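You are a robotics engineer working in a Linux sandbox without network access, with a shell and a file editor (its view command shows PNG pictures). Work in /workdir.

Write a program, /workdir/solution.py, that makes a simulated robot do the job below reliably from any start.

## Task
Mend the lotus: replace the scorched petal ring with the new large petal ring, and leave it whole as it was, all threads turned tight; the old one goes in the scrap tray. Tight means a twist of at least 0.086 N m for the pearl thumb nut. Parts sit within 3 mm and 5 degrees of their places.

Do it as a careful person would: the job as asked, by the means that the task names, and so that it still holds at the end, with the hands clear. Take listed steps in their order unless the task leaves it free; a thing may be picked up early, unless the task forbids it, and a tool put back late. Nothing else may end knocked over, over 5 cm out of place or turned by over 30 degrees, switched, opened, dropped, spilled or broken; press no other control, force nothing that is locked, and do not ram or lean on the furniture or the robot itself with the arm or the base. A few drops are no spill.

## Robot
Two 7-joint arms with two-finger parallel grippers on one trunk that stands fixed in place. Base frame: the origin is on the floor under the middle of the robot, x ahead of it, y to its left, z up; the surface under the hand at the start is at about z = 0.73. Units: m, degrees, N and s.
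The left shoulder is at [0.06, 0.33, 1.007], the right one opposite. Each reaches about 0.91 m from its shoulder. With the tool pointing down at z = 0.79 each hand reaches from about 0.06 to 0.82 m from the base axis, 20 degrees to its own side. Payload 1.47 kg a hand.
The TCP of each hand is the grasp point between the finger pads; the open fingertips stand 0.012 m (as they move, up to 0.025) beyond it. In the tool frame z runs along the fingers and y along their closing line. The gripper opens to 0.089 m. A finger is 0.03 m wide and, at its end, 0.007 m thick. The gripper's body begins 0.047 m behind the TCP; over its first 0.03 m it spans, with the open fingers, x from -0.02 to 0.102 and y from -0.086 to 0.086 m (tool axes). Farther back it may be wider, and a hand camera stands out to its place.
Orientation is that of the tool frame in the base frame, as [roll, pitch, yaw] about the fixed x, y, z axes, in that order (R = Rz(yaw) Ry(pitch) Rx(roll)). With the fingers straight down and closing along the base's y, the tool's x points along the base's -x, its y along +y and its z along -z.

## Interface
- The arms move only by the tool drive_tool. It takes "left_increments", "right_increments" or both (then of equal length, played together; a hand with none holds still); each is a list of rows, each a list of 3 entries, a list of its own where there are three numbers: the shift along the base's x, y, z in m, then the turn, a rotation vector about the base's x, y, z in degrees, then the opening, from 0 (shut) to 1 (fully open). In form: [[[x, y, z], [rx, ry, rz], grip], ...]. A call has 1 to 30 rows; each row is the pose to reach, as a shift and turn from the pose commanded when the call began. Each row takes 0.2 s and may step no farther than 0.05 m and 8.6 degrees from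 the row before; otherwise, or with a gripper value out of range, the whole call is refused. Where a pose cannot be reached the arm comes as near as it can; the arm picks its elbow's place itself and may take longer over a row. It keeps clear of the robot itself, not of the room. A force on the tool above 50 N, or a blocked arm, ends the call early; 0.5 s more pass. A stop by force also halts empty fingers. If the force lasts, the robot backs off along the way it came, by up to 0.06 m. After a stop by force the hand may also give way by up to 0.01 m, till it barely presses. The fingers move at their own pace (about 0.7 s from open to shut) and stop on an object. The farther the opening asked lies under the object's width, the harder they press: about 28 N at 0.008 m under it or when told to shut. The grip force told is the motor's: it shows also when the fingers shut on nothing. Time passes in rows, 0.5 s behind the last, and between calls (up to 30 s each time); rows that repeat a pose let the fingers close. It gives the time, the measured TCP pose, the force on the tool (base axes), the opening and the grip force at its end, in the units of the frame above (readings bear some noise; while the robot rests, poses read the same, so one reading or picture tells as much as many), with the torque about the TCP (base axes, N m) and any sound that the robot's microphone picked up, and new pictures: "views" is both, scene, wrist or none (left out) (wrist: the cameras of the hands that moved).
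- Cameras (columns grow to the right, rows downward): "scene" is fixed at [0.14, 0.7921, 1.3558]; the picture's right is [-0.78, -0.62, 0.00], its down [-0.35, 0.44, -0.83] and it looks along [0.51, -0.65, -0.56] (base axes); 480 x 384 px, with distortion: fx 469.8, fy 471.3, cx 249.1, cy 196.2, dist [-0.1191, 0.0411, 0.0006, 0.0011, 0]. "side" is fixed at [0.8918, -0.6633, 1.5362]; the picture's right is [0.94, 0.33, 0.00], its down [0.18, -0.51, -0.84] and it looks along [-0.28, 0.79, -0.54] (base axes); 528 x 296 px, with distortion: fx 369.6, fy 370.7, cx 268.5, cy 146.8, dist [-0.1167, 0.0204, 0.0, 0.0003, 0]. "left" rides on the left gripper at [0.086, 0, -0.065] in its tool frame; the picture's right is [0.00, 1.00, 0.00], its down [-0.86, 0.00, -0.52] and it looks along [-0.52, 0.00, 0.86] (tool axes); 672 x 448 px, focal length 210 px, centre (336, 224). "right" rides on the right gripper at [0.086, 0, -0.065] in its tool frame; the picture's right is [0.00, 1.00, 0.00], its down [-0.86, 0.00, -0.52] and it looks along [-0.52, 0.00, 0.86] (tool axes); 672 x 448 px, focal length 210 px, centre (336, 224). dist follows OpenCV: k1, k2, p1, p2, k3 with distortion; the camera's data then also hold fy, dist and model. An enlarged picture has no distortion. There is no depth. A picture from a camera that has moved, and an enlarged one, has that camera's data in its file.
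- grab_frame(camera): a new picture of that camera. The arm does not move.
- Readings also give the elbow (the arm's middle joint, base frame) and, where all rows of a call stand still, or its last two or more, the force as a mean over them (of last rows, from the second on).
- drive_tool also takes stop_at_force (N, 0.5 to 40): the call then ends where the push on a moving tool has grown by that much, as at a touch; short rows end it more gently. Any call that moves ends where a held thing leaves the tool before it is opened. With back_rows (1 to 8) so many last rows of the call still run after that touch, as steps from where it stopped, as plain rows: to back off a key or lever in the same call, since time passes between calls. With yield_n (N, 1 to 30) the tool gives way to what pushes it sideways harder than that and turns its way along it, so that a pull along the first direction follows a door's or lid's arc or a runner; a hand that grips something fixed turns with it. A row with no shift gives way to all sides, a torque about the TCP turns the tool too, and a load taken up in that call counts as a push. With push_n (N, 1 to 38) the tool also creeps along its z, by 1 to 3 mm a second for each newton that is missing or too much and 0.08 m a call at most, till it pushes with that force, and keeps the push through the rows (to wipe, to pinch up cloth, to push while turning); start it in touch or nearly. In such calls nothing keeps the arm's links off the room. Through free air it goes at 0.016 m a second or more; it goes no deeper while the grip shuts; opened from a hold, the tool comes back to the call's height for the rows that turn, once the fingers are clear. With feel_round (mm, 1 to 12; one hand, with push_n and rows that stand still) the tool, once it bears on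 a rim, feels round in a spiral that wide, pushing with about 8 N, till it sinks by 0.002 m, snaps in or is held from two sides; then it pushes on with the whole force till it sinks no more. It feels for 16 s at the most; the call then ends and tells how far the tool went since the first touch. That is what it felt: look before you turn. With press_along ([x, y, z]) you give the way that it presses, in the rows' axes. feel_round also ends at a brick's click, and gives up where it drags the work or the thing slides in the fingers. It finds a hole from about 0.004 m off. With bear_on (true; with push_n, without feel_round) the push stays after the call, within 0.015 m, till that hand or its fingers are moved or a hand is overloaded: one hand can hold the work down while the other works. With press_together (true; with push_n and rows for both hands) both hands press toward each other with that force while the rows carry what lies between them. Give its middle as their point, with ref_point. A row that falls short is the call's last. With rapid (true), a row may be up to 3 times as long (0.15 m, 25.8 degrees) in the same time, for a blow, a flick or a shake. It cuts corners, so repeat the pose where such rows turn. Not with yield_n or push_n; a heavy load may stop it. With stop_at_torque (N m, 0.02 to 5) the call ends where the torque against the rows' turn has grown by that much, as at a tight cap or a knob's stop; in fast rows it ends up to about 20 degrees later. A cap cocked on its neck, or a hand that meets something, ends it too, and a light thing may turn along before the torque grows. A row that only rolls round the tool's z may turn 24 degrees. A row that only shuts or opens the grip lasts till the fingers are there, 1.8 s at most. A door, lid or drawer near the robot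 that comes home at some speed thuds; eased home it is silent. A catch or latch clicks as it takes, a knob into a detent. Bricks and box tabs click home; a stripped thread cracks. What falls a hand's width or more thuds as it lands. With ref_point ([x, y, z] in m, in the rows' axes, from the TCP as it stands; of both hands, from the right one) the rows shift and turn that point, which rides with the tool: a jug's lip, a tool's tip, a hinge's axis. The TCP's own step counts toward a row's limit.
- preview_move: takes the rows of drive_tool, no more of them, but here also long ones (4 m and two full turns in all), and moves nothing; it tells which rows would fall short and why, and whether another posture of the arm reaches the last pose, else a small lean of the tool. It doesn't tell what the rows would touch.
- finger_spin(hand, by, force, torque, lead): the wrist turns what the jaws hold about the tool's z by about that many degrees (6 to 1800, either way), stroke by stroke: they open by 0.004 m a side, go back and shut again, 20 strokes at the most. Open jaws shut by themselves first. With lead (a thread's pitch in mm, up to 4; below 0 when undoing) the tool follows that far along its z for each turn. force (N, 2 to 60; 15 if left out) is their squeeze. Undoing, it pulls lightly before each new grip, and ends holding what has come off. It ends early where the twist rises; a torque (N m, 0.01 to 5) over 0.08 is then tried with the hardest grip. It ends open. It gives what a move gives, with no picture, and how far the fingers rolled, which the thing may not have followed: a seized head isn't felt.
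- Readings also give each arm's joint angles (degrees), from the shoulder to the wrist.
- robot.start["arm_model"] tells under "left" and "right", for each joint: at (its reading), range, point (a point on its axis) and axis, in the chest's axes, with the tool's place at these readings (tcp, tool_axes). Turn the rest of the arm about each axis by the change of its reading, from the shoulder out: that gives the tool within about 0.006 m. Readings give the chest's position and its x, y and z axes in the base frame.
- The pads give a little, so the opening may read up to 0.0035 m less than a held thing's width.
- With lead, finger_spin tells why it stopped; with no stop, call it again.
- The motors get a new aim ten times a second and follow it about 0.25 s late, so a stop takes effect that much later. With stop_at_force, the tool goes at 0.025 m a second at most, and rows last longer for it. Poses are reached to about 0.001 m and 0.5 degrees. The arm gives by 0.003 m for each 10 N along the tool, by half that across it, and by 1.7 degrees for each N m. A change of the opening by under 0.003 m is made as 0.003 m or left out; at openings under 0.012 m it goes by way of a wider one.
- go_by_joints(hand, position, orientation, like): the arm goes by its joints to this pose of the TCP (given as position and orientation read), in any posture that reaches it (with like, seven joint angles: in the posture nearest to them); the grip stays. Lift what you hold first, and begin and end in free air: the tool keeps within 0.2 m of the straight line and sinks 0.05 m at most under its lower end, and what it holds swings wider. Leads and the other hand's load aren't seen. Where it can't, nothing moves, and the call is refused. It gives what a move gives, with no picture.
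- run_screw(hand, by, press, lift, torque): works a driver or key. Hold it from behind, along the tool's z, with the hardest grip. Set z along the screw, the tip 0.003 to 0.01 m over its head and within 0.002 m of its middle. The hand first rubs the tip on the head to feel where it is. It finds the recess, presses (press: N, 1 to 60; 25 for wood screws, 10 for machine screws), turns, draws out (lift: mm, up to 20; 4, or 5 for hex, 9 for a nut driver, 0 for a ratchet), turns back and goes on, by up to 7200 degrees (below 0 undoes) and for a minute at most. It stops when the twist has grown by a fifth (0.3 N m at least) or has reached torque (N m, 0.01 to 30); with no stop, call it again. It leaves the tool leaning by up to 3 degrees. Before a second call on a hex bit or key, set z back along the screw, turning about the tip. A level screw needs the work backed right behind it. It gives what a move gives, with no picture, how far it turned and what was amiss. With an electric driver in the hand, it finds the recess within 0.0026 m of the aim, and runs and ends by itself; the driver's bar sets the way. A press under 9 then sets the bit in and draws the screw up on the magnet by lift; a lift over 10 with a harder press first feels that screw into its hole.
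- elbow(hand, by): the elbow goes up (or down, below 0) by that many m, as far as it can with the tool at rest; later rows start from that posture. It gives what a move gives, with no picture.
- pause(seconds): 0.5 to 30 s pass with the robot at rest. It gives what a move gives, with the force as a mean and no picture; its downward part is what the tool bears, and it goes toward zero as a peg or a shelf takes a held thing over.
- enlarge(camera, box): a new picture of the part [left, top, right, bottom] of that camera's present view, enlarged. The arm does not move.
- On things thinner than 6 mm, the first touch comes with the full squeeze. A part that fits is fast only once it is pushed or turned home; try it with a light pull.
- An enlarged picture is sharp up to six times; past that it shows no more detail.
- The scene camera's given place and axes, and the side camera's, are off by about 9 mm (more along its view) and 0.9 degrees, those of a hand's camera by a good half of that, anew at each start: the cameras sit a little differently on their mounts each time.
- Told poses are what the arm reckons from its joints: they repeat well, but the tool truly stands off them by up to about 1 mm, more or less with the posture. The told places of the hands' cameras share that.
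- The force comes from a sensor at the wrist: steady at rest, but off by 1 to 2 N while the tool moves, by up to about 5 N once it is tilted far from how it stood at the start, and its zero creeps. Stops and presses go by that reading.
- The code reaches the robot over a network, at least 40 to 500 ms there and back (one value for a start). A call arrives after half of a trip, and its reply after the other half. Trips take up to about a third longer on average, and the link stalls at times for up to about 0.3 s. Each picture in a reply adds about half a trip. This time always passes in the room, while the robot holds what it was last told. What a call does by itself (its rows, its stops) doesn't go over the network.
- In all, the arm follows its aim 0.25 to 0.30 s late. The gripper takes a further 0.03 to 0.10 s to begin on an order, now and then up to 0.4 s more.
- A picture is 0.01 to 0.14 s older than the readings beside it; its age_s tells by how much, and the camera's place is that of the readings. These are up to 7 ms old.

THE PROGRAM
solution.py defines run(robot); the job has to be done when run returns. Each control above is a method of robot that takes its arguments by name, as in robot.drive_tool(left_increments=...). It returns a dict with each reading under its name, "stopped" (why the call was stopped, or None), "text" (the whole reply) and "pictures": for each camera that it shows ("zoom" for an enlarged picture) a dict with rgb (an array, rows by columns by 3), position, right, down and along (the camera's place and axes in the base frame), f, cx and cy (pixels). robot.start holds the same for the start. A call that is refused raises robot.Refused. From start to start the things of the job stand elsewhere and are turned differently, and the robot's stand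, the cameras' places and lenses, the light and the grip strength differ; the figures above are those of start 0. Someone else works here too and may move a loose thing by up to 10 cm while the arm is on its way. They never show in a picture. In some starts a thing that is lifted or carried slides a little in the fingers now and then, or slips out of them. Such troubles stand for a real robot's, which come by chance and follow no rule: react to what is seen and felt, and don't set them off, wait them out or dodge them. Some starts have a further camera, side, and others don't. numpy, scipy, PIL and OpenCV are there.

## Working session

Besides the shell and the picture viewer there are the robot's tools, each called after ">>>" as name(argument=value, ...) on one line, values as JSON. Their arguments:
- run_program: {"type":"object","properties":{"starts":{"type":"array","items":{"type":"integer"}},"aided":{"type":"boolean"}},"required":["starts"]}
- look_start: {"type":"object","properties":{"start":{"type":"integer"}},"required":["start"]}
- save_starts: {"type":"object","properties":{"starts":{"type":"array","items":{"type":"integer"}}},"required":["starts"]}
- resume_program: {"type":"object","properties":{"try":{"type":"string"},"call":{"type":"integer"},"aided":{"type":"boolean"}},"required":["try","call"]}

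Start 0 reads:
time_s: 0.0
left_position: [0.4305, 0.4421, 1.1298]
left_orientation: [180.0, 0.0, 179.9]
left_ft_force: [0.1, 0.0, 0.0]
left_wrist_torque: [0.0, 0.01, 0.0]
left_grip_width: 0.0887
left_finger_force: 0.1
left_joint angles: [-63.8, -21.6, 36.5, 106.6, 12.7, 91.0, 150.9]
left_elbow: [0.058, 0.2539, 1.295]
right_position: [0.4629, 0.002, 1.0867]
right_orientation: [180.0, 0.1, 180.0]
right_ft_force: [-0.1, 0.0, -0.1]
right_wrist_torque: [0.0, -0.02, 0.0]
right_grip_width: 0.0887
right_finger_force: 0.0
right_joint angles: [29.1, 9.1, 11.6, 86.4, -1.9, 84.6, -139.2]
right_elbow: [0.14, -0.2732, 1.288]
chest position: [0.0, -0.0001, 1.0071]
chest axes: [[1.0, 0.0, 0.0], [0.0, 1.0, 0.0], [0.0, 0.0, 1.0]]
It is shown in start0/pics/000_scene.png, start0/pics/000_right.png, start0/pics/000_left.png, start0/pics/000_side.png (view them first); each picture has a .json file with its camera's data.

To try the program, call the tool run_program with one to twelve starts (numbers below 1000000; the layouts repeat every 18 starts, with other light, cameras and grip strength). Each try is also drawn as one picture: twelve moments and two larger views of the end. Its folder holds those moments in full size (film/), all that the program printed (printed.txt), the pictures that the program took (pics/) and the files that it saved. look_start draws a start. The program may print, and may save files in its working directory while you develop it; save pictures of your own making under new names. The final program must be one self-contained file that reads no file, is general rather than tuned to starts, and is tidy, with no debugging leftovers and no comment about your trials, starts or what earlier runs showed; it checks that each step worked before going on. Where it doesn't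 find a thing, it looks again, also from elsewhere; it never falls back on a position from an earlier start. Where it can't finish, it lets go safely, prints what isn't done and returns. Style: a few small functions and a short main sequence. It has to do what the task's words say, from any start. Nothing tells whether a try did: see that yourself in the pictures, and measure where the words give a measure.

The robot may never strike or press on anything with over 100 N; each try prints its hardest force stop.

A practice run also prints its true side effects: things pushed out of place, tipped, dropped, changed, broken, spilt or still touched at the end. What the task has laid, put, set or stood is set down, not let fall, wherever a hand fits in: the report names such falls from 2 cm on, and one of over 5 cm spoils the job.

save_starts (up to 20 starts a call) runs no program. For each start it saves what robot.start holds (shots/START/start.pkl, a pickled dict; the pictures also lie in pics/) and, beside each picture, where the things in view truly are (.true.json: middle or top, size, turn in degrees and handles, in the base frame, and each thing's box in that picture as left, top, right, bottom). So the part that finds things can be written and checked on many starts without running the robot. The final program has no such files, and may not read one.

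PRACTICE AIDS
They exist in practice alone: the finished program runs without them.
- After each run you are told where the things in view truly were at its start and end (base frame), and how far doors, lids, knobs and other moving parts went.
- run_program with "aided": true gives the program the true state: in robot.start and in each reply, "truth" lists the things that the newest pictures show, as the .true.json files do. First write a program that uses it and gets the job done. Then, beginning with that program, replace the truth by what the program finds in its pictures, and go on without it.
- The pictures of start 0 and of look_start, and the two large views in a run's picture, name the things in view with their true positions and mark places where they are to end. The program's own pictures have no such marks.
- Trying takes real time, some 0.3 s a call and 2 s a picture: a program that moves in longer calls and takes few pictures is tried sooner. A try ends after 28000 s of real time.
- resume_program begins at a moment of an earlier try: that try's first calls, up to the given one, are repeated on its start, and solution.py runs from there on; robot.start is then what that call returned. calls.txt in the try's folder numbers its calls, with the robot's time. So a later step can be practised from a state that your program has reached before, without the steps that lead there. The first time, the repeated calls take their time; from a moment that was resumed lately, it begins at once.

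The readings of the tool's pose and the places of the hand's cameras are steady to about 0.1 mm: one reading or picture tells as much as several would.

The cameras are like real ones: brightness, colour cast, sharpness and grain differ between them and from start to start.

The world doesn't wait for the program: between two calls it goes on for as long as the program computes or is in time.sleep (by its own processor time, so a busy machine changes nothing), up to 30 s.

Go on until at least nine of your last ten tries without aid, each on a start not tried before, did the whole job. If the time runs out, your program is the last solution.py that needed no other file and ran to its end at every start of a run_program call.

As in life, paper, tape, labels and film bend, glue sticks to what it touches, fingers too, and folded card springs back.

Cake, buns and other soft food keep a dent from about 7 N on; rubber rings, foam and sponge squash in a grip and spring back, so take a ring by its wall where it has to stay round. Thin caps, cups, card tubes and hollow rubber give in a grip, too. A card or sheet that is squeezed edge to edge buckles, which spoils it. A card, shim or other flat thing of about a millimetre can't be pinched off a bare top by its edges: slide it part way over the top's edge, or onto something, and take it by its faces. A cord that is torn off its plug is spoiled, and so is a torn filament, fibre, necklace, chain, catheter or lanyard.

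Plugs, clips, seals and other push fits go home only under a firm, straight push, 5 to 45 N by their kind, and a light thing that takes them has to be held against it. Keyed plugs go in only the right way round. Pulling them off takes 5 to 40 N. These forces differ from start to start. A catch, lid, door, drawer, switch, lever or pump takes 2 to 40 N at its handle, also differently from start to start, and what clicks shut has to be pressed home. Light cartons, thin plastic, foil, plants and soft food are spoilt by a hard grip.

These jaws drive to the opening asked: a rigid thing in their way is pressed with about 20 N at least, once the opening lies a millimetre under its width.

```bash
cd /workdir; ls -laR . | head -60; cat start0/pics/*.json; nproc; free -g
```

```text
.:
total 16
drwxr-xr-x  4 agent agent 4096 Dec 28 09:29 .
drwxr-xr-x 22 root  root  4096 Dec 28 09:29 ..
drwxr-xr-x  2 agent agent 4096 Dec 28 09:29 pics
drwxr-xr-x  3 agent agent 4096 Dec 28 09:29 start0

./pics:
total 8
drwxr-xr-x 2 agent agent 4096 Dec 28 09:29 .
drwxr-xr-x 4 agent agent 4096 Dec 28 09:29 ..

./start0:
total 12
drwxr-xr-x 3 agent agent 4096 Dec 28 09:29 .
drwxr-xr-x 4 agent agent 4096 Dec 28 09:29 ..
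drwxr-xr-x 2 agent agent 4096 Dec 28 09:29 pics

./start0/pics:
total 1404
drwxr-xr-x 2 agent agent   4096 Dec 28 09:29 .
drwxr-xr-x 3 agent agent   4096 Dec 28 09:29 ..
-rw-r--r-- 1 agent agent    191 Jan  1  1970 000_left.json
-rw-r--r-- 1 agent agent 430097 Jan  1  1970 000_left.png
-rw-r--r-- 1 agent agent    195 Jan  1  1970 000_right.json
-rw-r--r-- 1 agent agent 434652 Jan  1  1970 000_right.png
-rw-r--r-- 1 agent agent    274 Jan  1  1970 000_scene.json
-rw-r--r-- 1 agent agent 283281 Jan  1  1970 000_scene.png
-rw-r--r-- 1 agent agent    273 Jan  1  1970 000_side.json
-rw-r--r-- 1 agent agent 251865 Jan  1  1970 000_side.png
{"position": [0.3442, 0.4416, 1.195], "right": [-0.0007, 1.0, 0.0], "down": [0.8556, 0.0006, 0.5176], "along": [0.5176, 0.0003, -0.8556], "f": 209.9, "cx": 336.0, "cy": 224.0, "age_s": 0.017}{"position": [0.3767, 0.0021, 1.1514], "right": [-0.0018, 1.0, 0.0003], "down": [0.8551, 0.0014, 0.5184], "along": [0.5184, 0.0011, -0.8551], "f": 209.9, "cx": 336.0, "cy": 224.0, "age_s": 0.024}{"position": [0.14, 0.7921, 1.3558], "right": [-0.7839, -0.6209, 0.0], "down": [-0.3487, 0.4403, -0.8274], "along": [0.5137, -0.6486, -0.5616], "f": 469.8, "cx": 249.1, "cy": 196.2, "fy": 471.3, "dist": [-0.1191, 0.0411, 0.0006, 0.0011, 0], "model": "radial", "age_s": 0.05}{"position": [0.8918, -0.6633, 1.5362], "right": [0.9445, 0.3285, 0.0], "down": [0.1788, -0.5141, -0.8389], "along": [-0.2756, 0.7924, -0.5443], "f": 369.6, "cx": 268.5, "cy": 146.8, "fy": 370.7, "dist": [-0.1167, 0.0204, 0.0, 0.0003, 0], "model": "radial", "age_s": 0.039}2
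               total        used        free      shared  buff/cache   available
Mem:               3           0           3           0           0           3
Swap:              0           0           0
```

View /workdir/start0/pics/000_scene.png

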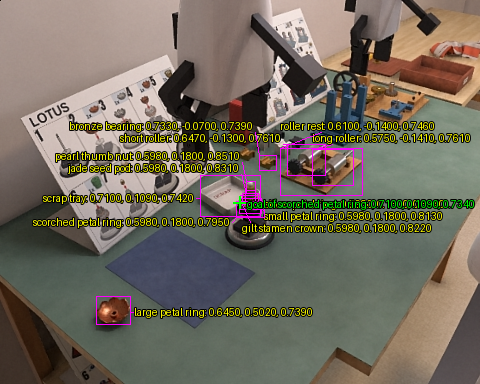

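View /workdir/start0/pics/000_right.png

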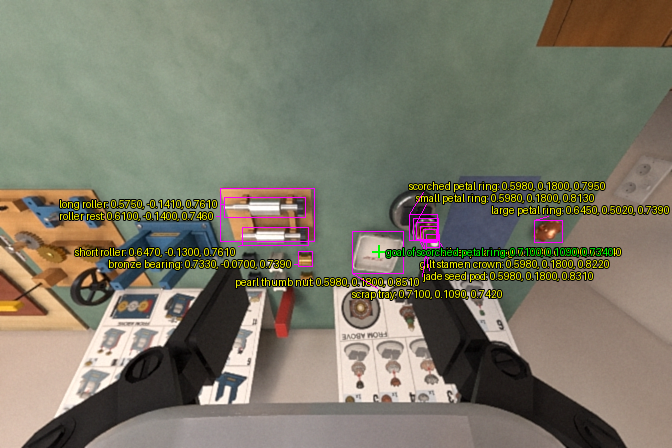

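View /workdir/start0/pics/000_left.png

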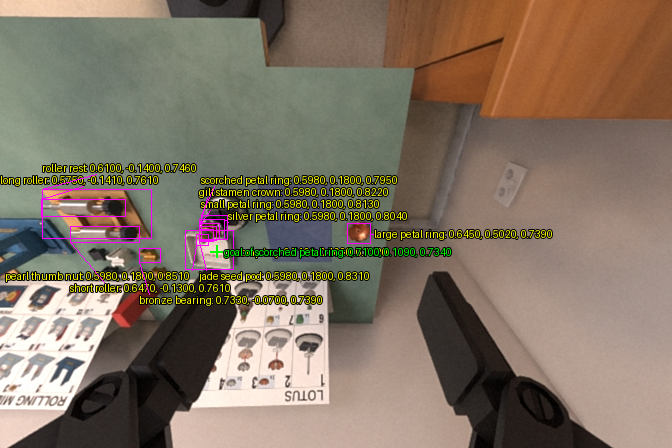

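View /workdir/start0/pics/000_side.png

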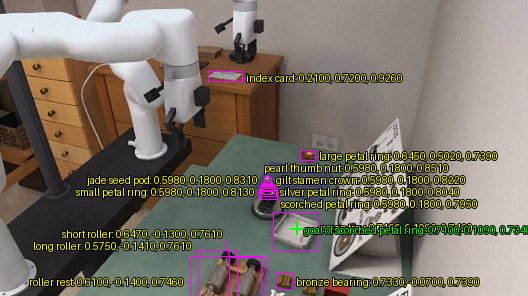

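>>> save_starts(starts=[0,1,2,3,4,5,6,7,8,9,10,11,12,13,14,15,16,17])

```text
shots/0: start.pkl, pics/000_scene.true.json, pics/000_right.true.json, pics/000_left.true.json, pics/000_side.true.json
shots/1: start.pkl, pics/000_scene.true.json, pics/000_right.true.json, pics/000_left.true.json, pics/000_side.true.json
shots/2: start.pkl, pics/000_scene.true.json, pics/000_right.true.json, pics/000_left.true.json, pics/000_side.true.json
shots/3: start.pkl, pics/000_scene.true.json, pics/000_right.true.json, pics/000_left.true.json, pics/000_side.true.json
shots/4: start.pkl, pics/000_scene.true.json, pics/000_right.true.json, pics/000_left.true.json, pics/000_side.true.json
shots/5: start.pkl, pics/000_scene.true.json, pics/000_right.true.json, pics/000_left.true.json, pics/000_side.true.json
shots/6: start.pkl, pics/000_scene.true.json, pics/000_right.true.json, pics/000_left.true.json, pics/000_side.true.json
shots/7: start.pkl, pics/000_scene.true.json, pics/000_right.true.json, pics/000_left.true.json, pics/000_side.true.json
shots/8: start.pkl, pics/000_scene.true.json, pics/000_right.true.json, pics/000_left.true.json, pics/000_side.true.json
shots/9: start.pkl, pics/000_scene.true.json, pics/000_right.true.json, pics/000_left.true.json, pics/000_side.true.json
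shots/10: start.pkl, pics/000_scene.true.json, pics/000_right.true.json, pics/000_left.true.json, pics/000_side.true.json
shots/11: start.pkl, pics/000_scene.true.json, pics/000_right.true.json, pics/000_left.true.json, pics/000_side.true.json
shots/12: start.pkl, pics/000_scene.true.json, pics/000_right.true.json, pics/000_left.true.json, pics/000_side.true.json
shots/13: start.pkl, pics/000_scene.true.json, pics/000_right.true.json, pics/000_left.true.json, pics/000_side.true.json
shots/14: start.pkl, pics/000_scene.true.json, pics/000_right.true.json, pics/000_left.true.json, pics/000_side.true.json
shots/15: start.pkl, pics/000_scene.true.json, pics/000_right.true.json, pics/000_left.true.json, pics/000_side.true.json
shots/16: start.pkl, pics/000_scene.true.json, pics/000_right.true.json, pics/000_left.true.json, pics/000_side.true.json
shots/17: start.pkl, pics/000_scene.true.json, pics/000_right.true.json, pics/000_left.true.json, pics/000_side.true.json
```

```bash
cd /workdir; ls -R shots/0; cat shots/0/pics/000_right.true.json; echo; cat shots/0/pics/000_scene.true.json; python3 -c "
import pickle
d=pickle.load(open('shots/0/start.pkl','rb'))
for k,v in d.items():
    if k=='pictures':
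        for c,p in v.items(): print(c,{a:(b if a!='rgb' else b.shape) for a,b in p.items()})
    else: print(k,repr(v))
"; python3 -c "import cv2,scipy,numpy,sys;print(cv2.__version__,scipy.__version__,numpy.__version__,sys.version)"; pip list 2>/dev/null
```

```text
shots/0:
pics
start.pkl

shots/0/pics:
000_left.json
000_left.png
000_left.true.json
000_right.json
000_right.png
000_right.true.json
000_scene.json
000_scene.png
000_scene.true.json
000_side.json
000_side.png
000_side.true.json
{"time_s": 0.0, "things": [{"name": "large petal ring", "centre": [0.645, 0.502, 0.739], "size": [0.058, 0.058, 0.019], "yaw": -42.0, "tilt": 0, "foot_top_z": [0.73, 0.749], "box": [534, 220, 562, 242]}, {"name": "silver petal ring", "centre": [0.598, 0.18, 0.804], "size": [0.048, 0.048, 0.019], "yaw": -67.0, "tilt": 0, "foot_top_z": [0.795, 0.814], "box": [413, 218, 438, 240]}, {"name": "small petal ring", "centre": [0.598, 0.18, 0.813], "size": [0.038, 0.038, 0.019], "yaw": -90.0, "tilt": 0, "foot_top_z": [0.804, 0.823], "box": [416, 222, 437, 239]}, {"name": "gilt stamen crown", "centre": [0.598, 0.18, 0.822], "size": [0.029, 0.029, 0.018], "yaw": -67.0, "tilt": 0, "foot_top_z": [0.813, 0.831], "box": [420, 226, 437, 241]}, {"name": "jade seed pod", "centre": [0.598, 0.18, 0.831], "size": [0.02, 0.02, 0.018], "yaw": -90.0, "tilt": 0, "foot_top_z": [0.822, 0.84], "box": [423, 229, 436, 242]}, {"name": "pearl thumb nut", "centre": [0.598, 0.18, 0.851], "size": [0.019, 0.019, 0.022], "yaw": -90.0, "tilt": 0, "foot_top_z": [0.84, 0.862], "box": [426, 234, 439, 247]}, {"name": "scorched petal ring", "centre": [0.598, 0.18, 0.795], "size": [0.058, 0.058, 0.019], "yaw": -90.0, "tilt": 0, "foot_top_z": [0.786, 0.805], "box": [409, 214, 437, 240]}, {"name": "scrap dish", "top": [0.71, 0.109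, 0.734], "size": [0.099, 0.099], "yaw": -99.0}, {"name": "long roller", "centre": [0.575, -0.141, 0.761], "size": [0.036, 0.036, 0.164], "yaw": -180.0, "tilt": 90, "foot_top_z": [0.741, 0.781], "box": [224, 197, 305, 217]}, {"name": "short roller", "centre": [0.647, -0.13, 0.761], "size": [0.036, 0.036, 0.143], "yaw": -180.0, "tilt": 90, "foot_top_z": [0.741, 0.781], "box": [242, 227, 308, 245]}, {"name": "roller rest", "centre": [0.61, -0.14, 0.746], "size": [0.19, 0.132, 0.032], "yaw": -90.0, "tilt": 0, "foot_top_z": [0.73, 0.762], "box": [220, 188, 314, 241]}, {"name": "index card", "centre": [0.21, 0.72, 0.926], "size": [0.127, 0.076, 0.002], "yaw": 0.0, "tilt": 0, "foot_top_z": [0.924, 0.928]}, {"name": "scrap tray", "centre": [0.71, 0.109, 0.742], "size": [0.105, 0.105, 0.024], "yaw": -99.0, "tilt": 0, "foot_top_z": [0.73, 0.754], "box": [352, 231, 403, 273]}, {"name": "bronze bearing", "centre": [0.733, -0.07, 0.739], "size": [0.031, 0.034, 0.018], "yaw": -90.0, "tilt": 0, "foot_top_z": [0.73, 0.748], "box": [298, 251, 312, 266]}]}
{"time_s": 0.0, "things": [{"name": "large petal ring", "centre": [0.645, 0.502, 0.739], "size": [0.058, 0.058, 0.019], "yaw": -42.0, "tilt": 0, "foot_top_z": [0.73, 0.749], "box": [96, 296, 130, 324]}, {"name": "silver petal ring", "centre": [0.598, 0.18, 0.804], "size": [0.048, 0.048, 0.019], "yaw": -67.0, "tilt": 0, "foot_top_z": [0.795, 0.814], "box": [239, 198, 261, 213]}, {"name": "small petal ring", "centre": [0.598, 0.18, 0.813], "size": [0.038, 0.038, 0.019], "yaw": -90.0, "tilt": 0, "foot_top_z": [0.804, 0.823], "box": [240, 195, 260, 209]}, {"name": "gilt stamen crown", "centre": [0.598, 0.18, 0.822], "size": [0.029, 0.029, 0.018], "yaw": -67.0, "tilt": 0, "foot_top_z": [0.813, 0.831], "box": [242, 193, 258, 204]}, {"name":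 "jade seed pod", "centre": [0.598, 0.18, 0.831], "size": [0.02, 0.02, 0.018], "yaw": -90.0, "tilt": 0, "foot_top_z": [0.822, 0.84], "box": [245, 190, 255, 201]}, {"name": "pearl thumb nut", "centre": [0.598, 0.18, 0.851], "size": [0.019, 0.019, 0.022], "yaw": -90.0, "tilt": 0, "foot_top_z": [0.84, 0.862], "box": [246, 181, 255, 193]}, {"name": "scorched petal ring", "centre": [0.598, 0.18, 0.795], "size": [0.058, 0.058, 0.019], "yaw": -90.0, "tilt": 0, "foot_top_z": [0.786, 0.805], "box": [236, 201, 264, 217]}, {"name": "scrap dish", "top": [0.71, 0.109, 0.734], "size": [0.099, 0.099], "yaw": -99.0}, {"name": "long roller", "centre": [0.575, -0.141, 0.761], "size": [0.036, 0.036, 0.164], "yaw": -180.0, "tilt": 90, "foot_top_z": [0.741, 0.781], "box": [312, 149, 353, 185]}, {"name": "short roller", "centre": [0.647, -0.13, 0.761], "size": [0.036, 0.036, 0.143], "yaw": -180.0, "tilt": 90, "foot_top_z": [0.741, 0.781], "box": [287, 144, 325, 175]}, {"name": "roller rest", "centre": [0.61, -0.14, 0.746], "size": [0.19, 0.132, 0.032], "yaw": -90.0, "tilt": 0, "foot_top_z": [0.73, 0.762], "box": [280, 148, 362, 195]}, {"name": "index card", "centre": [0.21, 0.72, 0.926], "size": [0.127, 0.076, 0.002], "yaw": 0.0, "tilt": 0, "foot_top_z": [0.924, 0.928]}, {"name": "scrap tray", "centre": [0.71, 0.109, 0.742], "size": [0.105, 0.105, 0.024], "yaw": -99.0, "tilt": 0, "foot_top_z": [0.73, 0.754], "box": [200, 175, 260, 216]}, {"name": "bronze bearing", "centre": [0.733, -0.07, 0.739], "size": [0.031, 0.034, 0.018], "yaw": -90.0, "tilt": 0, "foot_top_z": [0.73, 0.748], "box": [259, 155, 276, 170]}]}stopped None
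text 'time_s: 0.0\nleft_position: [0.4305, 0.4421, 1.1298]\nleft_orientation: [180.0, 0.0, 179.9]\nleft_ft_force: [0.1, 0.0, 0.0]\nleft_wrist_torque: [0.0, 0.01, 0.0]\nleft_grip_width: 0.0887\nleft_finger_force: 0.1\nleft_joint angles: [-63.8, -21.6, 36.5, 106.6, 12.7, 91.0, 150.9]\nleft_elbow: [0.058, 0.2539, 1.295]\nright_position: [0.4629, 0.002, 1.0867]\nright_orientation: [180.0, 0.1, 180.0]\nright_ft_force: [-0.1, 0.0, -0.1]\nright_wrist_torque: [0.0, -0.02, 0.0]\nright_grip_width: 0.0887\nright_finger_force: 0.0\nright_joint angles: [29.1, 9.1, 11.6, 86.4, -1.9, 84.6, -139.2]\nright_elbow: [0.14, -0.2732, 1.288]\nchest position: [0.0, -0.0001, 1.0071]\nchest axes: [[1.0, 0.0, 0.0], [0.0, 1.0, 0.0], [0.0, 0.0, 1.0]]'
time_s 0.0
left_position [0.4305, 0.4421, 1.1298]
left_orientation [180.0, 0.0, 179.9]
left_ft_force [0.1, 0.0, 0.0]
left_wrist_torque [0.0, 0.01, 0.0]
left_grip_width 0.0887
left_finger_force 0.1
left_joint angles [-63.8, -21.6, 36.5, 106.6, 12.7, 91.0, 150.9]
left_elbow [0.058, 0.2539, 1.295]
right_position [0.4629, 0.002, 1.0867]
right_orientation [180.0, 0.1, 180.0]
right_ft_force [-0.1, 0.0, -0.1]
right_wrist_torque [0.0, -0.02, 0.0]
right_grip_width 0.0887
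right_finger_force 0.0
right_joint angles [29.1, 9.1, 11.6, 86.4, -1.9, 84.6, -139.2]
right_elbow [0.14, -0.2732, 1.288]
chest position [0.0, -0.0001, 1.0071]
chest axes [[1.0, 0.0, 0.0], [0.0, 1.0, 0.0], [0.0, 0.0, 1.0]]
scene {'position': array([0.14  , 0.7921, 1.3558]), 'right': array([-0.7839, -0.6209,  0.    ]), 'down': array([-0.3487,  0.4403, -0.8274]), 'along': array([ 0.5137, -0.6486, -0.5616]), 'f': 469.8, 'cx': 249.1, 'cy': 196.2, 'fy': 471.3, 'dist': array([-0.1191,  0.0411,  0.0006,  0.0011,  0.    ]), 'model': 'radial', 'age_s': 0.05, 'rgb': (384, 480, 3)}
right {'position': array([0.3767, 0.0021, 1.1514]), 'right': array([-1.8e-03,  1.0e+00,  3.0e-04]), 'down': array([0.8551, 0.0014, 0.5184]), 'along': array([ 0.5184,  0.0011, -0.8551]), 'f': 209.9, 'cx': 336.0, 'cy': 224.0, 'age_s': 0.024, 'rgb': (448, 672, 3)}
left {'position': array([0.3442, 0.4416, 1.195 ]), 'right': array([-7.e-04,  1.e+00,  0.e+00]), 'down': array([8.556e-01, 6.000e-04, 5.176e-01]), 'along': array([ 5.176e-01,  3.000e-04, -8.556e-01]), 'f': 209.9, 'cx': 336.0, 'cy': 224.0, 'age_s': 0.017, 'rgb': (448, 672, 3)}
side {'position': array([ 0.8918, -0.6633,  1.5362]), 'right': array([0.9445, 0.3285, 0.    ]), 'down': array([ 0.1788, -0.5141, -0.8389]), 'along': array([-0.2756,  0.7924, -0.5443]), 'f': 369.6, 'cx': 268.5, 'cy': 146.8, 'fy': 370.7, 'dist': array([-0.1167,  0.0204,  0.    ,  0.0003,  0.    ]), 'model': 'radial', 'age_s': 0.039, 'rgb': (296, 528, 3)}
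arm_model {'left': {'at': [-63.8, -21.64, 36.5, 106.63, 12.68, 91.04, 150.9], 'range': [[-175.0, 175.0], [-116.0, 118.0], [-175.0, 175.0], [-3.0, 181.0], [-175.0, 175.0], [-95.0, 178.0], [-175.0, 175.0]], 'point': [[0.06, 0.33, 0.0], [0.06, 0.33, 0.0], [0.0123, 0.233, 0.2723], [0.0576, 0.2544, 0.2879], [0.3641, 0.4052, 0.3697], [0.3641, 0.4052, 0.3697], [0.4305, 0.4421, 0.2727]], 'axis': [[0.0, 0.0, -1.0], [-0.8972, 0.4415, 0.0], [0.1629, 0.3309, -0.9295], [-0.4771, 0.851, 0.2194], [-0.8741, -0.4854, -0.0181], [-0.4855, 0.8742, -0.0001], [0.0, 0.0001, 1.0]], 'slides': [False, False, False, False, False, False, False], 'tcp': [0.4305, 0.442, 0.1229], 'tool_axes': [[-1.0, 0.0009, 0.0], [0.0009, 1.0, -0.0001], [0.0, -0.0001, -1.0]]}, 'right': {'at': [29.15, 9.15, 11.62, 86.35, -1.86, 84.62, -139.23], 'range': [[-175.0, 175.0], [-116.0, 118.0], [-175.0, 175.0], [-3.0, 181.0], [-175.0, 175.0], [-95.0, 178.0], [-175.0, 175.0]], 'point': [[0.06, -0.33, 0.0], [0.06, -0.33, 0.0], [0.1007, -0.3073, 0.2893], [0.1399, -0.2734, 0.2811], [0.4051, -0.0478, 0.3265], [0.4051, -0.0478, 0.3265], [0.4628, 0.0019, 0.2296]], 'axis': [[0.0, 0.0, 1.0], [-0.487, 0.8734, 0.0], [0.1388, 0.0774, 0.9873], [-0.6507, 0.7587, 0.032], [0.7539, 0.6505, -0.0925], [-0.6533, 0.7571, -0.0004], [0.0012, 0.0005, -1.0]], 'slides': [False, False, False, False, False, False, False], 'tcp': [0.4629, 0.002, 0.0798], 'tool_axes': [[-1.0, -0.0004, -0.0012], [-0.0004, 1.0, 0.0005], [0.0012, 0.0005, -1.0]]}}
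4.12.0 1.16.1 2.3.5 3.13.15 (main, Aug  5 2026, 12:25:43) [GCC 15.3.0]
```

```bash
cd /workdir; cat > summ.py <<'E'
import json,pickle,glob,sys
for s in map(int,sys.argv[1:]):
    d=pickle.load(open(f'shots/{s}/start.pkl','rb'))
    T={}
    for f in glob.glob(f'shots/{s}/pics/*.true.json'):
        for t in json.load(open(f))['things']: T[t['name']]=t
    print('==',s,list(d['pictures']),d['left_position'],d['right_position'],d['chest position'], d['left_orientation'],d['right_orientation'])
    for n,t in T.items():
        print('   ',n,t.get('centre',t.get('top')),t['size'],t['yaw'],t.get('foot_top_z'))
E
python3 summ.py 0 1 2 3 4 5 6 7 8 9 10 11 12 13 14 15 16 17 | grep -v -E "roller|bearing"
```

```text
== 0 ['scene', 'right', 'left', 'side'] [0.4305, 0.4421, 1.1298] [0.4629, 0.002, 1.0867] [0.0, -0.0001, 1.0071] [180.0, 0.0, 179.9] [180.0, 0.1, 180.0]
    large petal ring [0.645, 0.502, 0.739] [0.058, 0.058, 0.019] -42.0 [0.73, 0.749]
    silver petal ring [0.598, 0.18, 0.804] [0.048, 0.048, 0.019] -67.0 [0.795, 0.814]
    small petal ring [0.598, 0.18, 0.813] [0.038, 0.038, 0.019] -90.0 [0.804, 0.823]
    gilt stamen crown [0.598, 0.18, 0.822] [0.029, 0.029, 0.018] -67.0 [0.813, 0.831]
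    jade seed pod [0.598, 0.18, 0.831] [0.02, 0.02, 0.018] -90.0 [0.822, 0.84]
    pearl thumb nut [0.598, 0.18, 0.851] [0.019, 0.019, 0.022] -90.0 [0.84, 0.862]
    scorched petal ring [0.598, 0.18, 0.795] [0.058, 0.058, 0.019] -90.0 [0.786, 0.805]
    scrap dish [0.71, 0.109, 0.734] [0.099, 0.099] -99.0 None
    index card [0.21, 0.72, 0.926] [0.127, 0.076, 0.002] 0.0 [0.924, 0.928]
    scrap tray [0.71, 0.109, 0.742] [0.105, 0.105, 0.024] -99.0 [0.73, 0.754]
== 1 ['scene', 'right', 'left', 'side'] [0.4058, 0.2212, 1.0951] [0.3757, -0.1101, 1.1361] [-0.0, 0.0001, 1.0069] [180.0, -0.1, 179.9] [180.0, 0.0, -180.0]
    large petal ring [0.592, 0.103, 0.739] [0.058, 0.058, 0.019] -9.0 [0.73, 0.749]
    silver petal ring [0.698, 0.08, 0.804] [0.048, 0.048, 0.019] -67.0 [0.795, 0.814]
    small petal ring [0.698, 0.08, 0.813] [0.038, 0.038, 0.019] -90.0 [0.804, 0.823]
    gilt stamen crown [0.698, 0.08, 0.822] [0.029, 0.029, 0.018] -67.0 [0.813, 0.831]
    jade seed pod [0.698, 0.08, 0.831] [0.02, 0.02, 0.018] -90.0 [0.822, 0.84]
    pearl thumb nut [0.698, 0.08, 0.851] [0.019, 0.019, 0.022] -90.0 [0.84, 0.862]
    scorched petal ring [0.698, 0.08, 0.795] [0.058, 0.058, 0.019] -90.0 [0.786, 0.805]
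    scrap dish [0.665, -0.042, 0.734] [0.099, 0.099] -79.0 None
== 2 ['scene', 'right', 'left', 'side'] [0.4087, 0.2183, 1.0903] [0.4287, -0.174, 1.0754] [-0.0001, -0.0, 1.0069] [-179.9, 0.1, 180.0] [-180.0, 0.1, 180.0]
    large petal ring [0.766, 0.169, 0.741] [0.058, 0.058, 0.019] -164.0 [0.732, 0.751]
    silver petal ring [0.648, 0.08, 0.804] [0.048, 0.048, 0.019] -67.0 [0.795, 0.814]
    small petal ring [0.648, 0.08, 0.813] [0.038, 0.038, 0.019] -90.0 [0.804, 0.823]
    gilt stamen crown [0.648, 0.08, 0.822] [0.029, 0.029, 0.018] -67.0 [0.813, 0.831]
    jade seed pod [0.648, 0.08, 0.831] [0.02, 0.02, 0.018] -90.0 [0.822, 0.84]
    pearl thumb nut [0.648, 0.08, 0.851] [0.019, 0.019, 0.022] -90.0 [0.84, 0.862]
    scorched petal ring [0.648, 0.08, 0.795] [0.058, 0.058, 0.019] -90.0 [0.786, 0.805]
    scrap dish [0.577, -0.038, 0.734] [0.099, 0.099] -69.0 None
    scrap tray [0.577, -0.038, 0.742] [0.105, 0.105, 0.024] -69.0 [0.73, 0.754]
== 3 ['scene', 'right', 'left', 'side'] [0.3852, 0.2559, 1.0833] [0.3807, -0.0928, 1.0778] [-0.0001, 0.0, 1.007] [-180.0, 0.0, -180.0] [180.0, 0.0, 180.0]
    large petal ring [0.68, 0.299, 0.741] [0.058, 0.058, 0.019] -130.0 [0.732, 0.751]
    silver petal ring [0.648, 0.13, 0.804] [0.048, 0.048, 0.019] -67.0 [0.795, 0.814]
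    small petal ring [0.648, 0.13, 0.813] [0.038, 0.038, 0.019] -90.0 [0.804, 0.823]
    gilt stamen crown [0.648, 0.13, 0.822] [0.029, 0.029, 0.018] -67.0 [0.813, 0.831]
    jade seed pod [0.648, 0.13, 0.831] [0.02, 0.02, 0.018] -90.0 [0.822, 0.84]
    pearl thumb nut [0.648, 0.13, 0.851] [0.019, 0.019, 0.022] -90.0 [0.84, 0.862]
    scorched petal ring [0.648, 0.13, 0.795] [0.058, 0.058, 0.019] -90.0 [0.786, 0.805]
    scrap dish [0.767, 0.104, 0.734] [0.099, 0.099] 148.0 None
== 4 ['scene', 'right', 'left', 'side'] [0.4128, 0.2783, 1.0686] [0.3879, -0.0544, 1.0854] [-0.0, -0.0, 1.0068] [180.0, 0.1, 180.0] [180.0, 0.0, 180.0]
    large petal ring [0.588, 0.265, 0.741] [0.058, 0.058, 0.019] -158.0 [0.732, 0.751]
    silver petal ring [0.598, 0.08, 0.804] [0.048, 0.048, 0.019] -67.0 [0.795, 0.814]
    small petal ring [0.598, 0.08, 0.813] [0.038, 0.038, 0.019] -90.0 [0.804, 0.823]
    gilt stamen crown [0.598, 0.08, 0.822] [0.029, 0.029, 0.018] -67.0 [0.813, 0.831]
    jade seed pod [0.598, 0.08, 0.831] [0.02, 0.02, 0.018] -90.0 [0.822, 0.84]
    pearl thumb nut [0.598, 0.08, 0.851] [0.019, 0.019, 0.022] -90.0 [0.84, 0.862]
    scorched petal ring [0.598, 0.08, 0.795] [0.058, 0.058, 0.019] -90.0 [0.786, 0.805]
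    scrap dish [0.699, 0.036, 0.734] [0.099, 0.099] 174.0 None
== 5 ['scene', 'right', 'left', 'side'] [0.3481, 0.1791, 1.1442] [0.4378, -0.1499, 1.0499] [0.0002, -0.0001, 1.0069] [-180.0, 0.0, 180.0] [180.0, 0.0, 180.0]
    large petal ring [0.622, 0.213, 0.741] [0.058, 0.058, 0.019] -22.0 [0.732, 0.751]
    silver petal ring [0.648, 0.08, 0.804] [0.048, 0.048, 0.019] -67.0 [0.795, 0.814]
    small petal ring [0.648, 0.08, 0.813] [0.038, 0.038, 0.019] -90.0 [0.804, 0.823]
    gilt stamen crown [0.648, 0.08, 0.822] [0.029, 0.029, 0.018] -67.0 [0.813, 0.831]
    jade seed pod [0.648, 0.08, 0.831] [0.02, 0.02, 0.018] -90.0 [0.822, 0.84]
    pearl thumb nut [0.648, 0.08, 0.851] [0.019, 0.019, 0.022] -90.0 [0.84, 0.862]
    scorched petal ring [0.648, 0.08, 0.795] [0.058, 0.058, 0.019] -90.0 [0.786, 0.805]
    scrap dish [0.694, -0.072, 0.734] [0.099, 0.099] -94.0 None
    scrap tray [0.694, -0.072, 0.742] [0.105, 0.105, 0.024] -94.0 [0.73, 0.754]
== 6 ['scene', 'right', 'left', 'side'] [0.386, 0.2548, 1.1153] [0.3749, -0.1114, 1.076] [0.0, -0.0001, 1.0068] [180.0, 0.1, -179.9] [-180.0, -0.1, -179.9]
    large petal ring [0.579, 0.264, 0.741] [0.058, 0.058, 0.019] -156.0 [0.732, 0.751]
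    silver petal ring [0.598, 0.08, 0.804] [0.048, 0.048, 0.019] -67.0 [0.795, 0.814]
    small petal ring [0.598, 0.08, 0.813] [0.038, 0.038, 0.019] -90.0 [0.804, 0.823]
    gilt stamen crown [0.598, 0.08, 0.822] [0.029, 0.029, 0.018] -67.0 [0.813, 0.831]
    jade seed pod [0.598, 0.08, 0.831] [0.02, 0.02, 0.018] -90.0 [0.822, 0.84]
    pearl thumb nut [0.598, 0.08, 0.851] [0.019, 0.019, 0.022] -90.0 [0.84, 0.862]
    scorched petal ring [0.598, 0.08, 0.795] [0.058, 0.058, 0.019] -90.0 [0.786, 0.805]
    scrap dish [0.696, 0.025, 0.734] [0.099, 0.099] -104.0 None
    index card [0.21, 0.62, 0.926] [0.127, 0.076, 0.002] 0.0 [0.924, 0.928]
== 7 ['scene', 'right', 'left', 'side'] [0.3706, 0.2772, 1.1095] [0.388, -0.0524, 1.1124] [0.0001, 0.0001, 1.007] [180.0, 0.0, -180.0] [180.0, 0.0, 180.0]
    large petal ring [0.524, 0.281, 0.741] [0.058, 0.058, 0.019] 83.0 [0.732, 0.751]
    silver petal ring [0.548, 0.13, 0.804] [0.048, 0.048, 0.019] -67.0 [0.795, 0.814]
    small petal ring [0.548, 0.13, 0.813] [0.038, 0.038, 0.019] -90.0 [0.804, 0.823]
    gilt stamen crown [0.548, 0.13, 0.822] [0.029, 0.029, 0.018] -67.0 [0.813, 0.831]
    jade seed pod [0.548, 0.13, 0.831] [0.02, 0.02, 0.018] -90.0 [0.822, 0.84]
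    pearl thumb nut [0.548, 0.13, 0.851] [0.019, 0.019, 0.022] -90.0 [0.84, 0.862]
    scorched petal ring [0.548, 0.13, 0.795] [0.058, 0.058, 0.019] -90.0 [0.786, 0.805]
    scrap dish [0.495, -0.004, 0.734] [0.099, 0.099] -54.0 None
    scrap tray [0.495, -0.004, 0.742] [0.105, 0.105, 0.024] -54.0 [0.73, 0.754]
== 8 ['scene', 'right', 'left', 'side'] [0.4027, 0.2277, 1.0505] [0.4382, -0.1484, 1.0696] [-0.0003, 0.0, 1.0071] [179.9, 0.1, 179.9] [180.0, 0.0, -180.0]
    large petal ring [0.607, 0.254, 0.741] [0.058, 0.058, 0.019] 22.0 [0.732, 0.751]
    silver petal ring [0.548, 0.08, 0.804] [0.048, 0.048, 0.019] -67.0 [0.795, 0.814]
    small petal ring [0.548, 0.08, 0.813] [0.038, 0.038, 0.019] -90.0 [0.804, 0.823]
    gilt stamen crown [0.548, 0.08, 0.822] [0.029, 0.029, 0.018] -67.0 [0.813, 0.831]
    jade seed pod [0.548, 0.08, 0.831] [0.02, 0.02, 0.018] -90.0 [0.822, 0.84]
    pearl thumb nut [0.548, 0.08, 0.851] [0.019, 0.019, 0.022] -90.0 [0.84, 0.862]
    scorched petal ring [0.548, 0.08, 0.795] [0.058, 0.058, 0.019] -90.0 [0.786, 0.805]
    scrap dish [0.466, -0.036, 0.734] [0.099, 0.099] -95.0 None
    scrap tray [0.466, -0.036, 0.742] [0.105, 0.105, 0.024] -95.0 [0.73, 0.754]
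    white nylon saddle [0.683, -0.24, 0.749] [0.031, 0.034, 0.037] -90.0 [0.73, 0.767]
    black pressure block [0.683, -0.31, 0.739] [0.031, 0.034, 0.018] -90.0 [0.73, 0.748]
== 9 ['scene', 'right', 'left', 'side'] [0.4001, 0.2338, 1.1052] [0.3867, -0.064, 1.0517] [0.0, 0.0001, 1.0069] [180.0, 0.0, -180.0] [180.0, 0.0, 180.0]
    large petal ring [0.436, 0.133, 0.739] [0.058, 0.058, 0.019] -58.0 [0.73, 0.749]
    silver petal ring [0.548, 0.13, 0.804] [0.048, 0.048, 0.019] -67.0 [0.795, 0.814]
    small petal ring [0.548, 0.13, 0.813] [0.038, 0.038, 0.019] -90.0 [0.804, 0.823]
    gilt stamen crown [0.548, 0.13, 0.822] [0.029, 0.029, 0.018] -67.0 [0.813, 0.831]
    jade seed pod [0.548, 0.13, 0.831] [0.02, 0.02, 0.018] -90.0 [0.822, 0.84]
    pearl thumb nut [0.548, 0.13, 0.851] [0.019, 0.019, 0.022] -90.0 [0.84, 0.862]
    scorched petal ring [0.548, 0.13, 0.795] [0.058, 0.058, 0.019] -90.0 [0.786, 0.805]
    scrap dish [0.679, 0.116, 0.734] [0.099, 0.099] 113.0 None
    white nylon saddle [0.683, -0.19, 0.749] [0.031, 0.034, 0.037] -90.0 [0.73, 0.767]
== 10 ['scene', 'right', 'left', 'side'] [0.4105, 0.2135, 1.074] [0.3837, -0.0783, 1.079] [0.0002, 0.0, 1.0071] [179.9, 0.1, 180.0] [-180.0, 0.0, -179.9]
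    large petal ring [0.708, 0.135, 0.739] [0.058, 0.058, 0.019] 0.0 [0.73, 0.749]
    silver petal ring [0.598, 0.08, 0.804] [0.048, 0.048, 0.019] -67.0 [0.795, 0.814]
    small petal ring [0.598, 0.08, 0.813] [0.038, 0.038, 0.019] -90.0 [0.804, 0.823]
    gilt stamen crown [0.598, 0.08, 0.822] [0.029, 0.029, 0.018] -67.0 [0.813, 0.831]
    jade seed pod [0.598, 0.08, 0.831] [0.02, 0.02, 0.018] -90.0 [0.822, 0.84]
    pearl thumb nut [0.598, 0.08, 0.851] [0.019, 0.019, 0.022] -90.0 [0.84, 0.862]
    scorched petal ring [0.598, 0.08, 0.795] [0.058, 0.058, 0.019] -90.0 [0.786, 0.805]
    scrap dish [0.493, 0.01, 0.734] [0.099, 0.099] -87.0 None
    scrap tray [0.493, 0.01, 0.742] [0.105, 0.105, 0.024] -87.0 [0.73, 0.754]
== 11 ['scene', 'right', 'left', 'side'] [0.3871, 0.2529, 1.0944] [0.3762, -0.1089, 1.0657] [-0.0, -0.0001, 1.0071] [-179.9, 0.0, -179.8] [180.0, 0.0, -180.0]
    large petal ring [0.777, 0.113, 0.739] [0.058, 0.058, 0.019] 151.0 [0.73, 0.749]
    silver petal ring [0.648, 0.13, 0.804] [0.048, 0.048, 0.019] -67.0 [0.795, 0.814]
    small petal ring [0.648, 0.13, 0.813] [0.038, 0.038, 0.019] -90.0 [0.804, 0.823]
    gilt stamen crown [0.648, 0.13, 0.822] [0.029, 0.029, 0.018] -67.0 [0.813, 0.831]
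    jade seed pod [0.648, 0.13, 0.831] [0.02, 0.02, 0.018] -90.0 [0.822, 0.84]
    pearl thumb nut [0.648, 0.13, 0.851] [0.019, 0.019, 0.022] -90.0 [0.84, 0.862]
    scorched petal ring [0.648, 0.13, 0.795] [0.058, 0.058, 0.019] -90.0 [0.786, 0.805]
    scrap dish [0.542, 0.032, 0.734] [0.099, 0.099] -106.0 None
    scrap tray [0.542, 0.032, 0.742] [0.105, 0.105, 0.024] -106.0 [0.73, 0.754]
== 12 ['scene', 'right', 'left', 'side'] [0.3775, 0.2681, 1.1212] [0.4622, -0.023, 1.0556] [-0.0001, -0.0001, 1.0069] [180.0, -0.1, 180.0] [179.9, 0.1, 179.9]
    large petal ring [0.642, 0.389, 0.741] [0.058, 0.058, 0.019] 131.0 [0.732, 0.751]
    silver petal ring [0.598, 0.18, 0.804] [0.048, 0.048, 0.019] -67.0 [0.795, 0.814]
    small petal ring [0.598, 0.18, 0.813] [0.038, 0.038, 0.019] -90.0 [0.804, 0.823]
    gilt stamen crown [0.598, 0.18, 0.822] [0.029, 0.029, 0.018] -67.0 [0.813, 0.831]
    jade seed pod [0.598, 0.18, 0.831] [0.02, 0.02, 0.018] -90.0 [0.822, 0.84]
    pearl thumb nut [0.598, 0.18, 0.851] [0.019, 0.019, 0.022] -90.0 [0.84, 0.862]
    scorched petal ring [0.598, 0.18, 0.795] [0.058, 0.058, 0.019] -90.0 [0.786, 0.805]
    scrap dish [0.708, 0.061, 0.734] [0.099, 0.099] -110.0 None
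    scrap tray [0.708, 0.061, 0.742] [0.105, 0.105, 0.024] -110.0 [0.73, 0.754]
    white nylon saddle [0.733, -0.14, 0.749] [0.031, 0.034, 0.037] -90.0 [0.73, 0.767]
== 13 ['scene', 'right', 'left', 'side'] [0.3968, 0.2374, 1.1109] [0.3828, -0.082, 1.1379] [-0.0, 0.0, 1.007] [-180.0, 0.0, -180.0] [-179.9, 0.1, 179.9]
    large petal ring [0.68, 0.264, 0.741] [0.058, 0.058, 0.019] 141.0 [0.732, 0.751]
    silver petal ring [0.598, 0.08, 0.804] [0.048, 0.048, 0.019] -67.0 [0.795, 0.814]
    small petal ring [0.598, 0.08, 0.813] [0.038, 0.038, 0.019] -90.0 [0.804, 0.823]
    gilt stamen crown [0.598, 0.08, 0.822] [0.029, 0.029, 0.018] -67.0 [0.813, 0.831]
    jade seed pod [0.598, 0.08, 0.831] [0.02, 0.02, 0.018] -90.0 [0.822, 0.84]
    pearl thumb nut [0.598, 0.08, 0.851] [0.019, 0.019, 0.022] -90.0 [0.84, 0.862]
    scorched petal ring [0.598, 0.08, 0.795] [0.058, 0.058, 0.019] -90.0 [0.786, 0.805]
    scrap dish [0.656, -0.049, 0.734] [0.099, 0.099] -72.0 None
== 14 ['scene', 'right', 'left', 'side'] [0.3566, 0.2951, 1.094] [0.3887, -0.0479, 1.0801] [-0.0002, -0.0, 1.0071] [180.0, 0.0, -180.0] [-180.0, 0.0, -180.0]
    large petal ring [0.635, 0.291, 0.741] [0.058, 0.058, 0.019] -41.0 [0.732, 0.751]
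    silver petal ring [0.648, 0.13, 0.804] [0.048, 0.048, 0.019] -67.0 [0.795, 0.814]
    small petal ring [0.648, 0.13, 0.813] [0.038, 0.038, 0.019] -90.0 [0.804, 0.823]
    gilt stamen crown [0.648, 0.13, 0.822] [0.029, 0.029, 0.018] -67.0 [0.813, 0.831]
    jade seed pod [0.648, 0.13, 0.831] [0.02, 0.02, 0.018] -90.0 [0.822, 0.84]
    pearl thumb nut [0.648, 0.13, 0.851] [0.019, 0.019, 0.022] -90.0 [0.84, 0.862]
    scorched petal ring [0.648, 0.13, 0.795] [0.058, 0.058, 0.019] -90.0 [0.786, 0.805]
    scrap dish [0.783, 0.216, 0.736] [0.099, 0.099] -5.0 None
    index card [0.26, 0.67, 0.926] [0.127, 0.076, 0.002] 0.0 [0.924, 0.928]
== 15 ['scene', 'right', 'left', 'side'] [0.3428, 0.1891, 1.1074] [0.3652, -0.1415, 1.0937] [0.0002, 0.0001, 1.007] [-179.9, -0.1, -179.9] [-179.9, -0.1, 179.9]
    large petal ring [0.741, 0.09, 0.739] [0.058, 0.058, 0.019] 103.0 [0.73, 0.749]
    silver petal ring [0.598, 0.08, 0.804] [0.048, 0.048, 0.019] -67.0 [0.795, 0.814]
    small petal ring [0.598, 0.08, 0.813] [0.038, 0.038, 0.019] -90.0 [0.804, 0.823]
    gilt stamen crown [0.598, 0.08, 0.822] [0.029, 0.029, 0.018] -67.0 [0.813, 0.831]
    jade seed pod [0.598, 0.08, 0.831] [0.02, 0.02, 0.018] -90.0 [0.822, 0.84]
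    pearl thumb nut [0.598, 0.08, 0.851] [0.019, 0.019, 0.022] -90.0 [0.84, 0.862]
    scorched petal ring [0.598, 0.08, 0.795] [0.058, 0.058, 0.019] -90.0 [0.786, 0.805]
    scrap dish [0.549, -0.031, 0.734] [0.099, 0.099] -86.0 None
    scrap tray [0.549, -0.031, 0.742] [0.105, 0.105, 0.024] -86.0 [0.73, 0.754]
== 16 ['scene', 'right', 'left', 'side'] [0.3993, 0.234, 1.1083] [0.3816, -0.0892, 1.0963] [-0.0, 0.0001, 1.0069] [-180.0, 0.1, -180.0] [-180.0, 0.0, -180.0]
    large petal ring [0.776, 0.088, 0.739] [0.058, 0.058, 0.019] 145.0 [0.73, 0.749]
    silver petal ring [0.648, 0.08, 0.804] [0.048, 0.048, 0.019] -67.0 [0.795, 0.814]
    small petal ring [0.648, 0.08, 0.813] [0.038, 0.038, 0.019] -90.0 [0.804, 0.823]
    gilt stamen crown [0.648, 0.08, 0.822] [0.029, 0.029, 0.018] -67.0 [0.813, 0.831]
    jade seed pod [0.648, 0.08, 0.831] [0.02, 0.02, 0.018] -90.0 [0.822, 0.84]
    pearl thumb nut [0.648, 0.08, 0.851] [0.019, 0.019, 0.022] -90.0 [0.84, 0.862]
    scorched petal ring [0.648, 0.08, 0.795] [0.058, 0.058, 0.019] -90.0 [0.786, 0.805]
    scrap dish [0.667, -0.041, 0.734] [0.099, 0.099] -90.0 None
    index card [0.26, 0.62, 0.926] [0.127, 0.076, 0.002] 0.0 [0.924, 0.928]
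== 17 ['scene', 'right', 'left', 'side'] [0.3573, 0.2942, 1.0935] [0.463, 0.0084, 1.0726] [0.0001, 0.0001, 1.0069] [-180.0, 0.0, -180.0] [180.0, 0.0, 180.0]
    large petal ring [0.569, 0.428, 0.741] [0.058, 0.058, 0.019] -174.0 [0.732, 0.751]
    silver petal ring [0.548, 0.18, 0.804] [0.048, 0.048, 0.019] -67.0 [0.795, 0.814]
    small petal ring [0.548, 0.18, 0.813] [0.038, 0.038, 0.019] -90.0 [0.804, 0.823]
    gilt stamen crown [0.548, 0.18, 0.822] [0.029, 0.029, 0.018] -67.0 [0.813, 0.831]
    jade seed pod [0.548, 0.18, 0.831] [0.02, 0.02, 0.018] -90.0 [0.822, 0.84]
    pearl thumb nut [0.548, 0.18, 0.851] [0.019, 0.019, 0.022] -90.0 [0.84, 0.862]
    scorched petal ring [0.548, 0.18, 0.795] [0.058, 0.058, 0.019] -90.0 [0.786, 0.805]
    scrap dish [0.694, 0.109, 0.734] [0.099, 0.099] 1.0 None
    white nylon saddle [0.683, -0.14, 0.749] [0.031, 0.034, 0.037] -90.0 [0.73, 0.767]
    scrap tray [0.694, 0.109, 0.742] [0.105, 0.105, 0.024] 1.0 [0.73, 0.754]
```

```bash
cd /workdir; mkdir -p v; python3 -c "
import pickle,numpy as np
from PIL import Image
for cam in ['scene','left','right']:
  for g in range(2):
    ims=[pickle.load(open(f'shots/{s}/start.pkl','rb'))['pictures'][cam]['rgb'] for s in range(g*9,g*9+9)]
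    H=max(i.shape[0] for i in ims);W=max(i.shape[1] for i in ims)
    print([i.shape for i in ims])
    o=np.zeros((H*3,W*3,3),np.uint8)
    for k,i in enumerate(ims): o[k//3*H:k//3*H+i.shape[0],k%3*W:k%3*W+i.shape[1]]=i
    Image.fromarray(o).save(f'v/m_{cam}{g}.png')
"
```

```text
[(384, 480, 3), (384, 480, 3), (384, 480, 3), (384, 480, 3), (384, 480, 3), (384, 480, 3), (384, 480, 3), (384, 480, 3), (384, 480, 3)]
[(384, 480, 3), (384, 480, 3), (384, 480, 3), (384, 480, 3), (384, 480, 3), (384, 480, 3), (384, 480, 3), (384, 480, 3), (384, 480, 3)]
[(448, 672, 3), (448, 672, 3), (448, 672, 3), (448, 672, 3), (448, 672, 3), (448, 672, 3), (448, 672, 3), (448, 672, 3), (448, 672, 3)]
[(448, 672, 3), (448, 672, 3), (448, 672, 3), (448, 672, 3), (448, 672, 3), (448, 672, 3), (448, 672, 3), (448, 672, 3), (448, 672, 3)]
[(448, 672, 3), (448, 672, 3), (448, 672, 3), (448, 672, 3), (448, 672, 3), (448, 672, 3), (448, 672, 3), (448, 672, 3), (448, 672, 3)]
[(448, 672, 3), (448, 672, 3), (448, 672, 3), (448, 672, 3), (448, 672, 3), (448, 672, 3), (448, 672, 3), (448, 672, 3), (448, 672, 3)]
```

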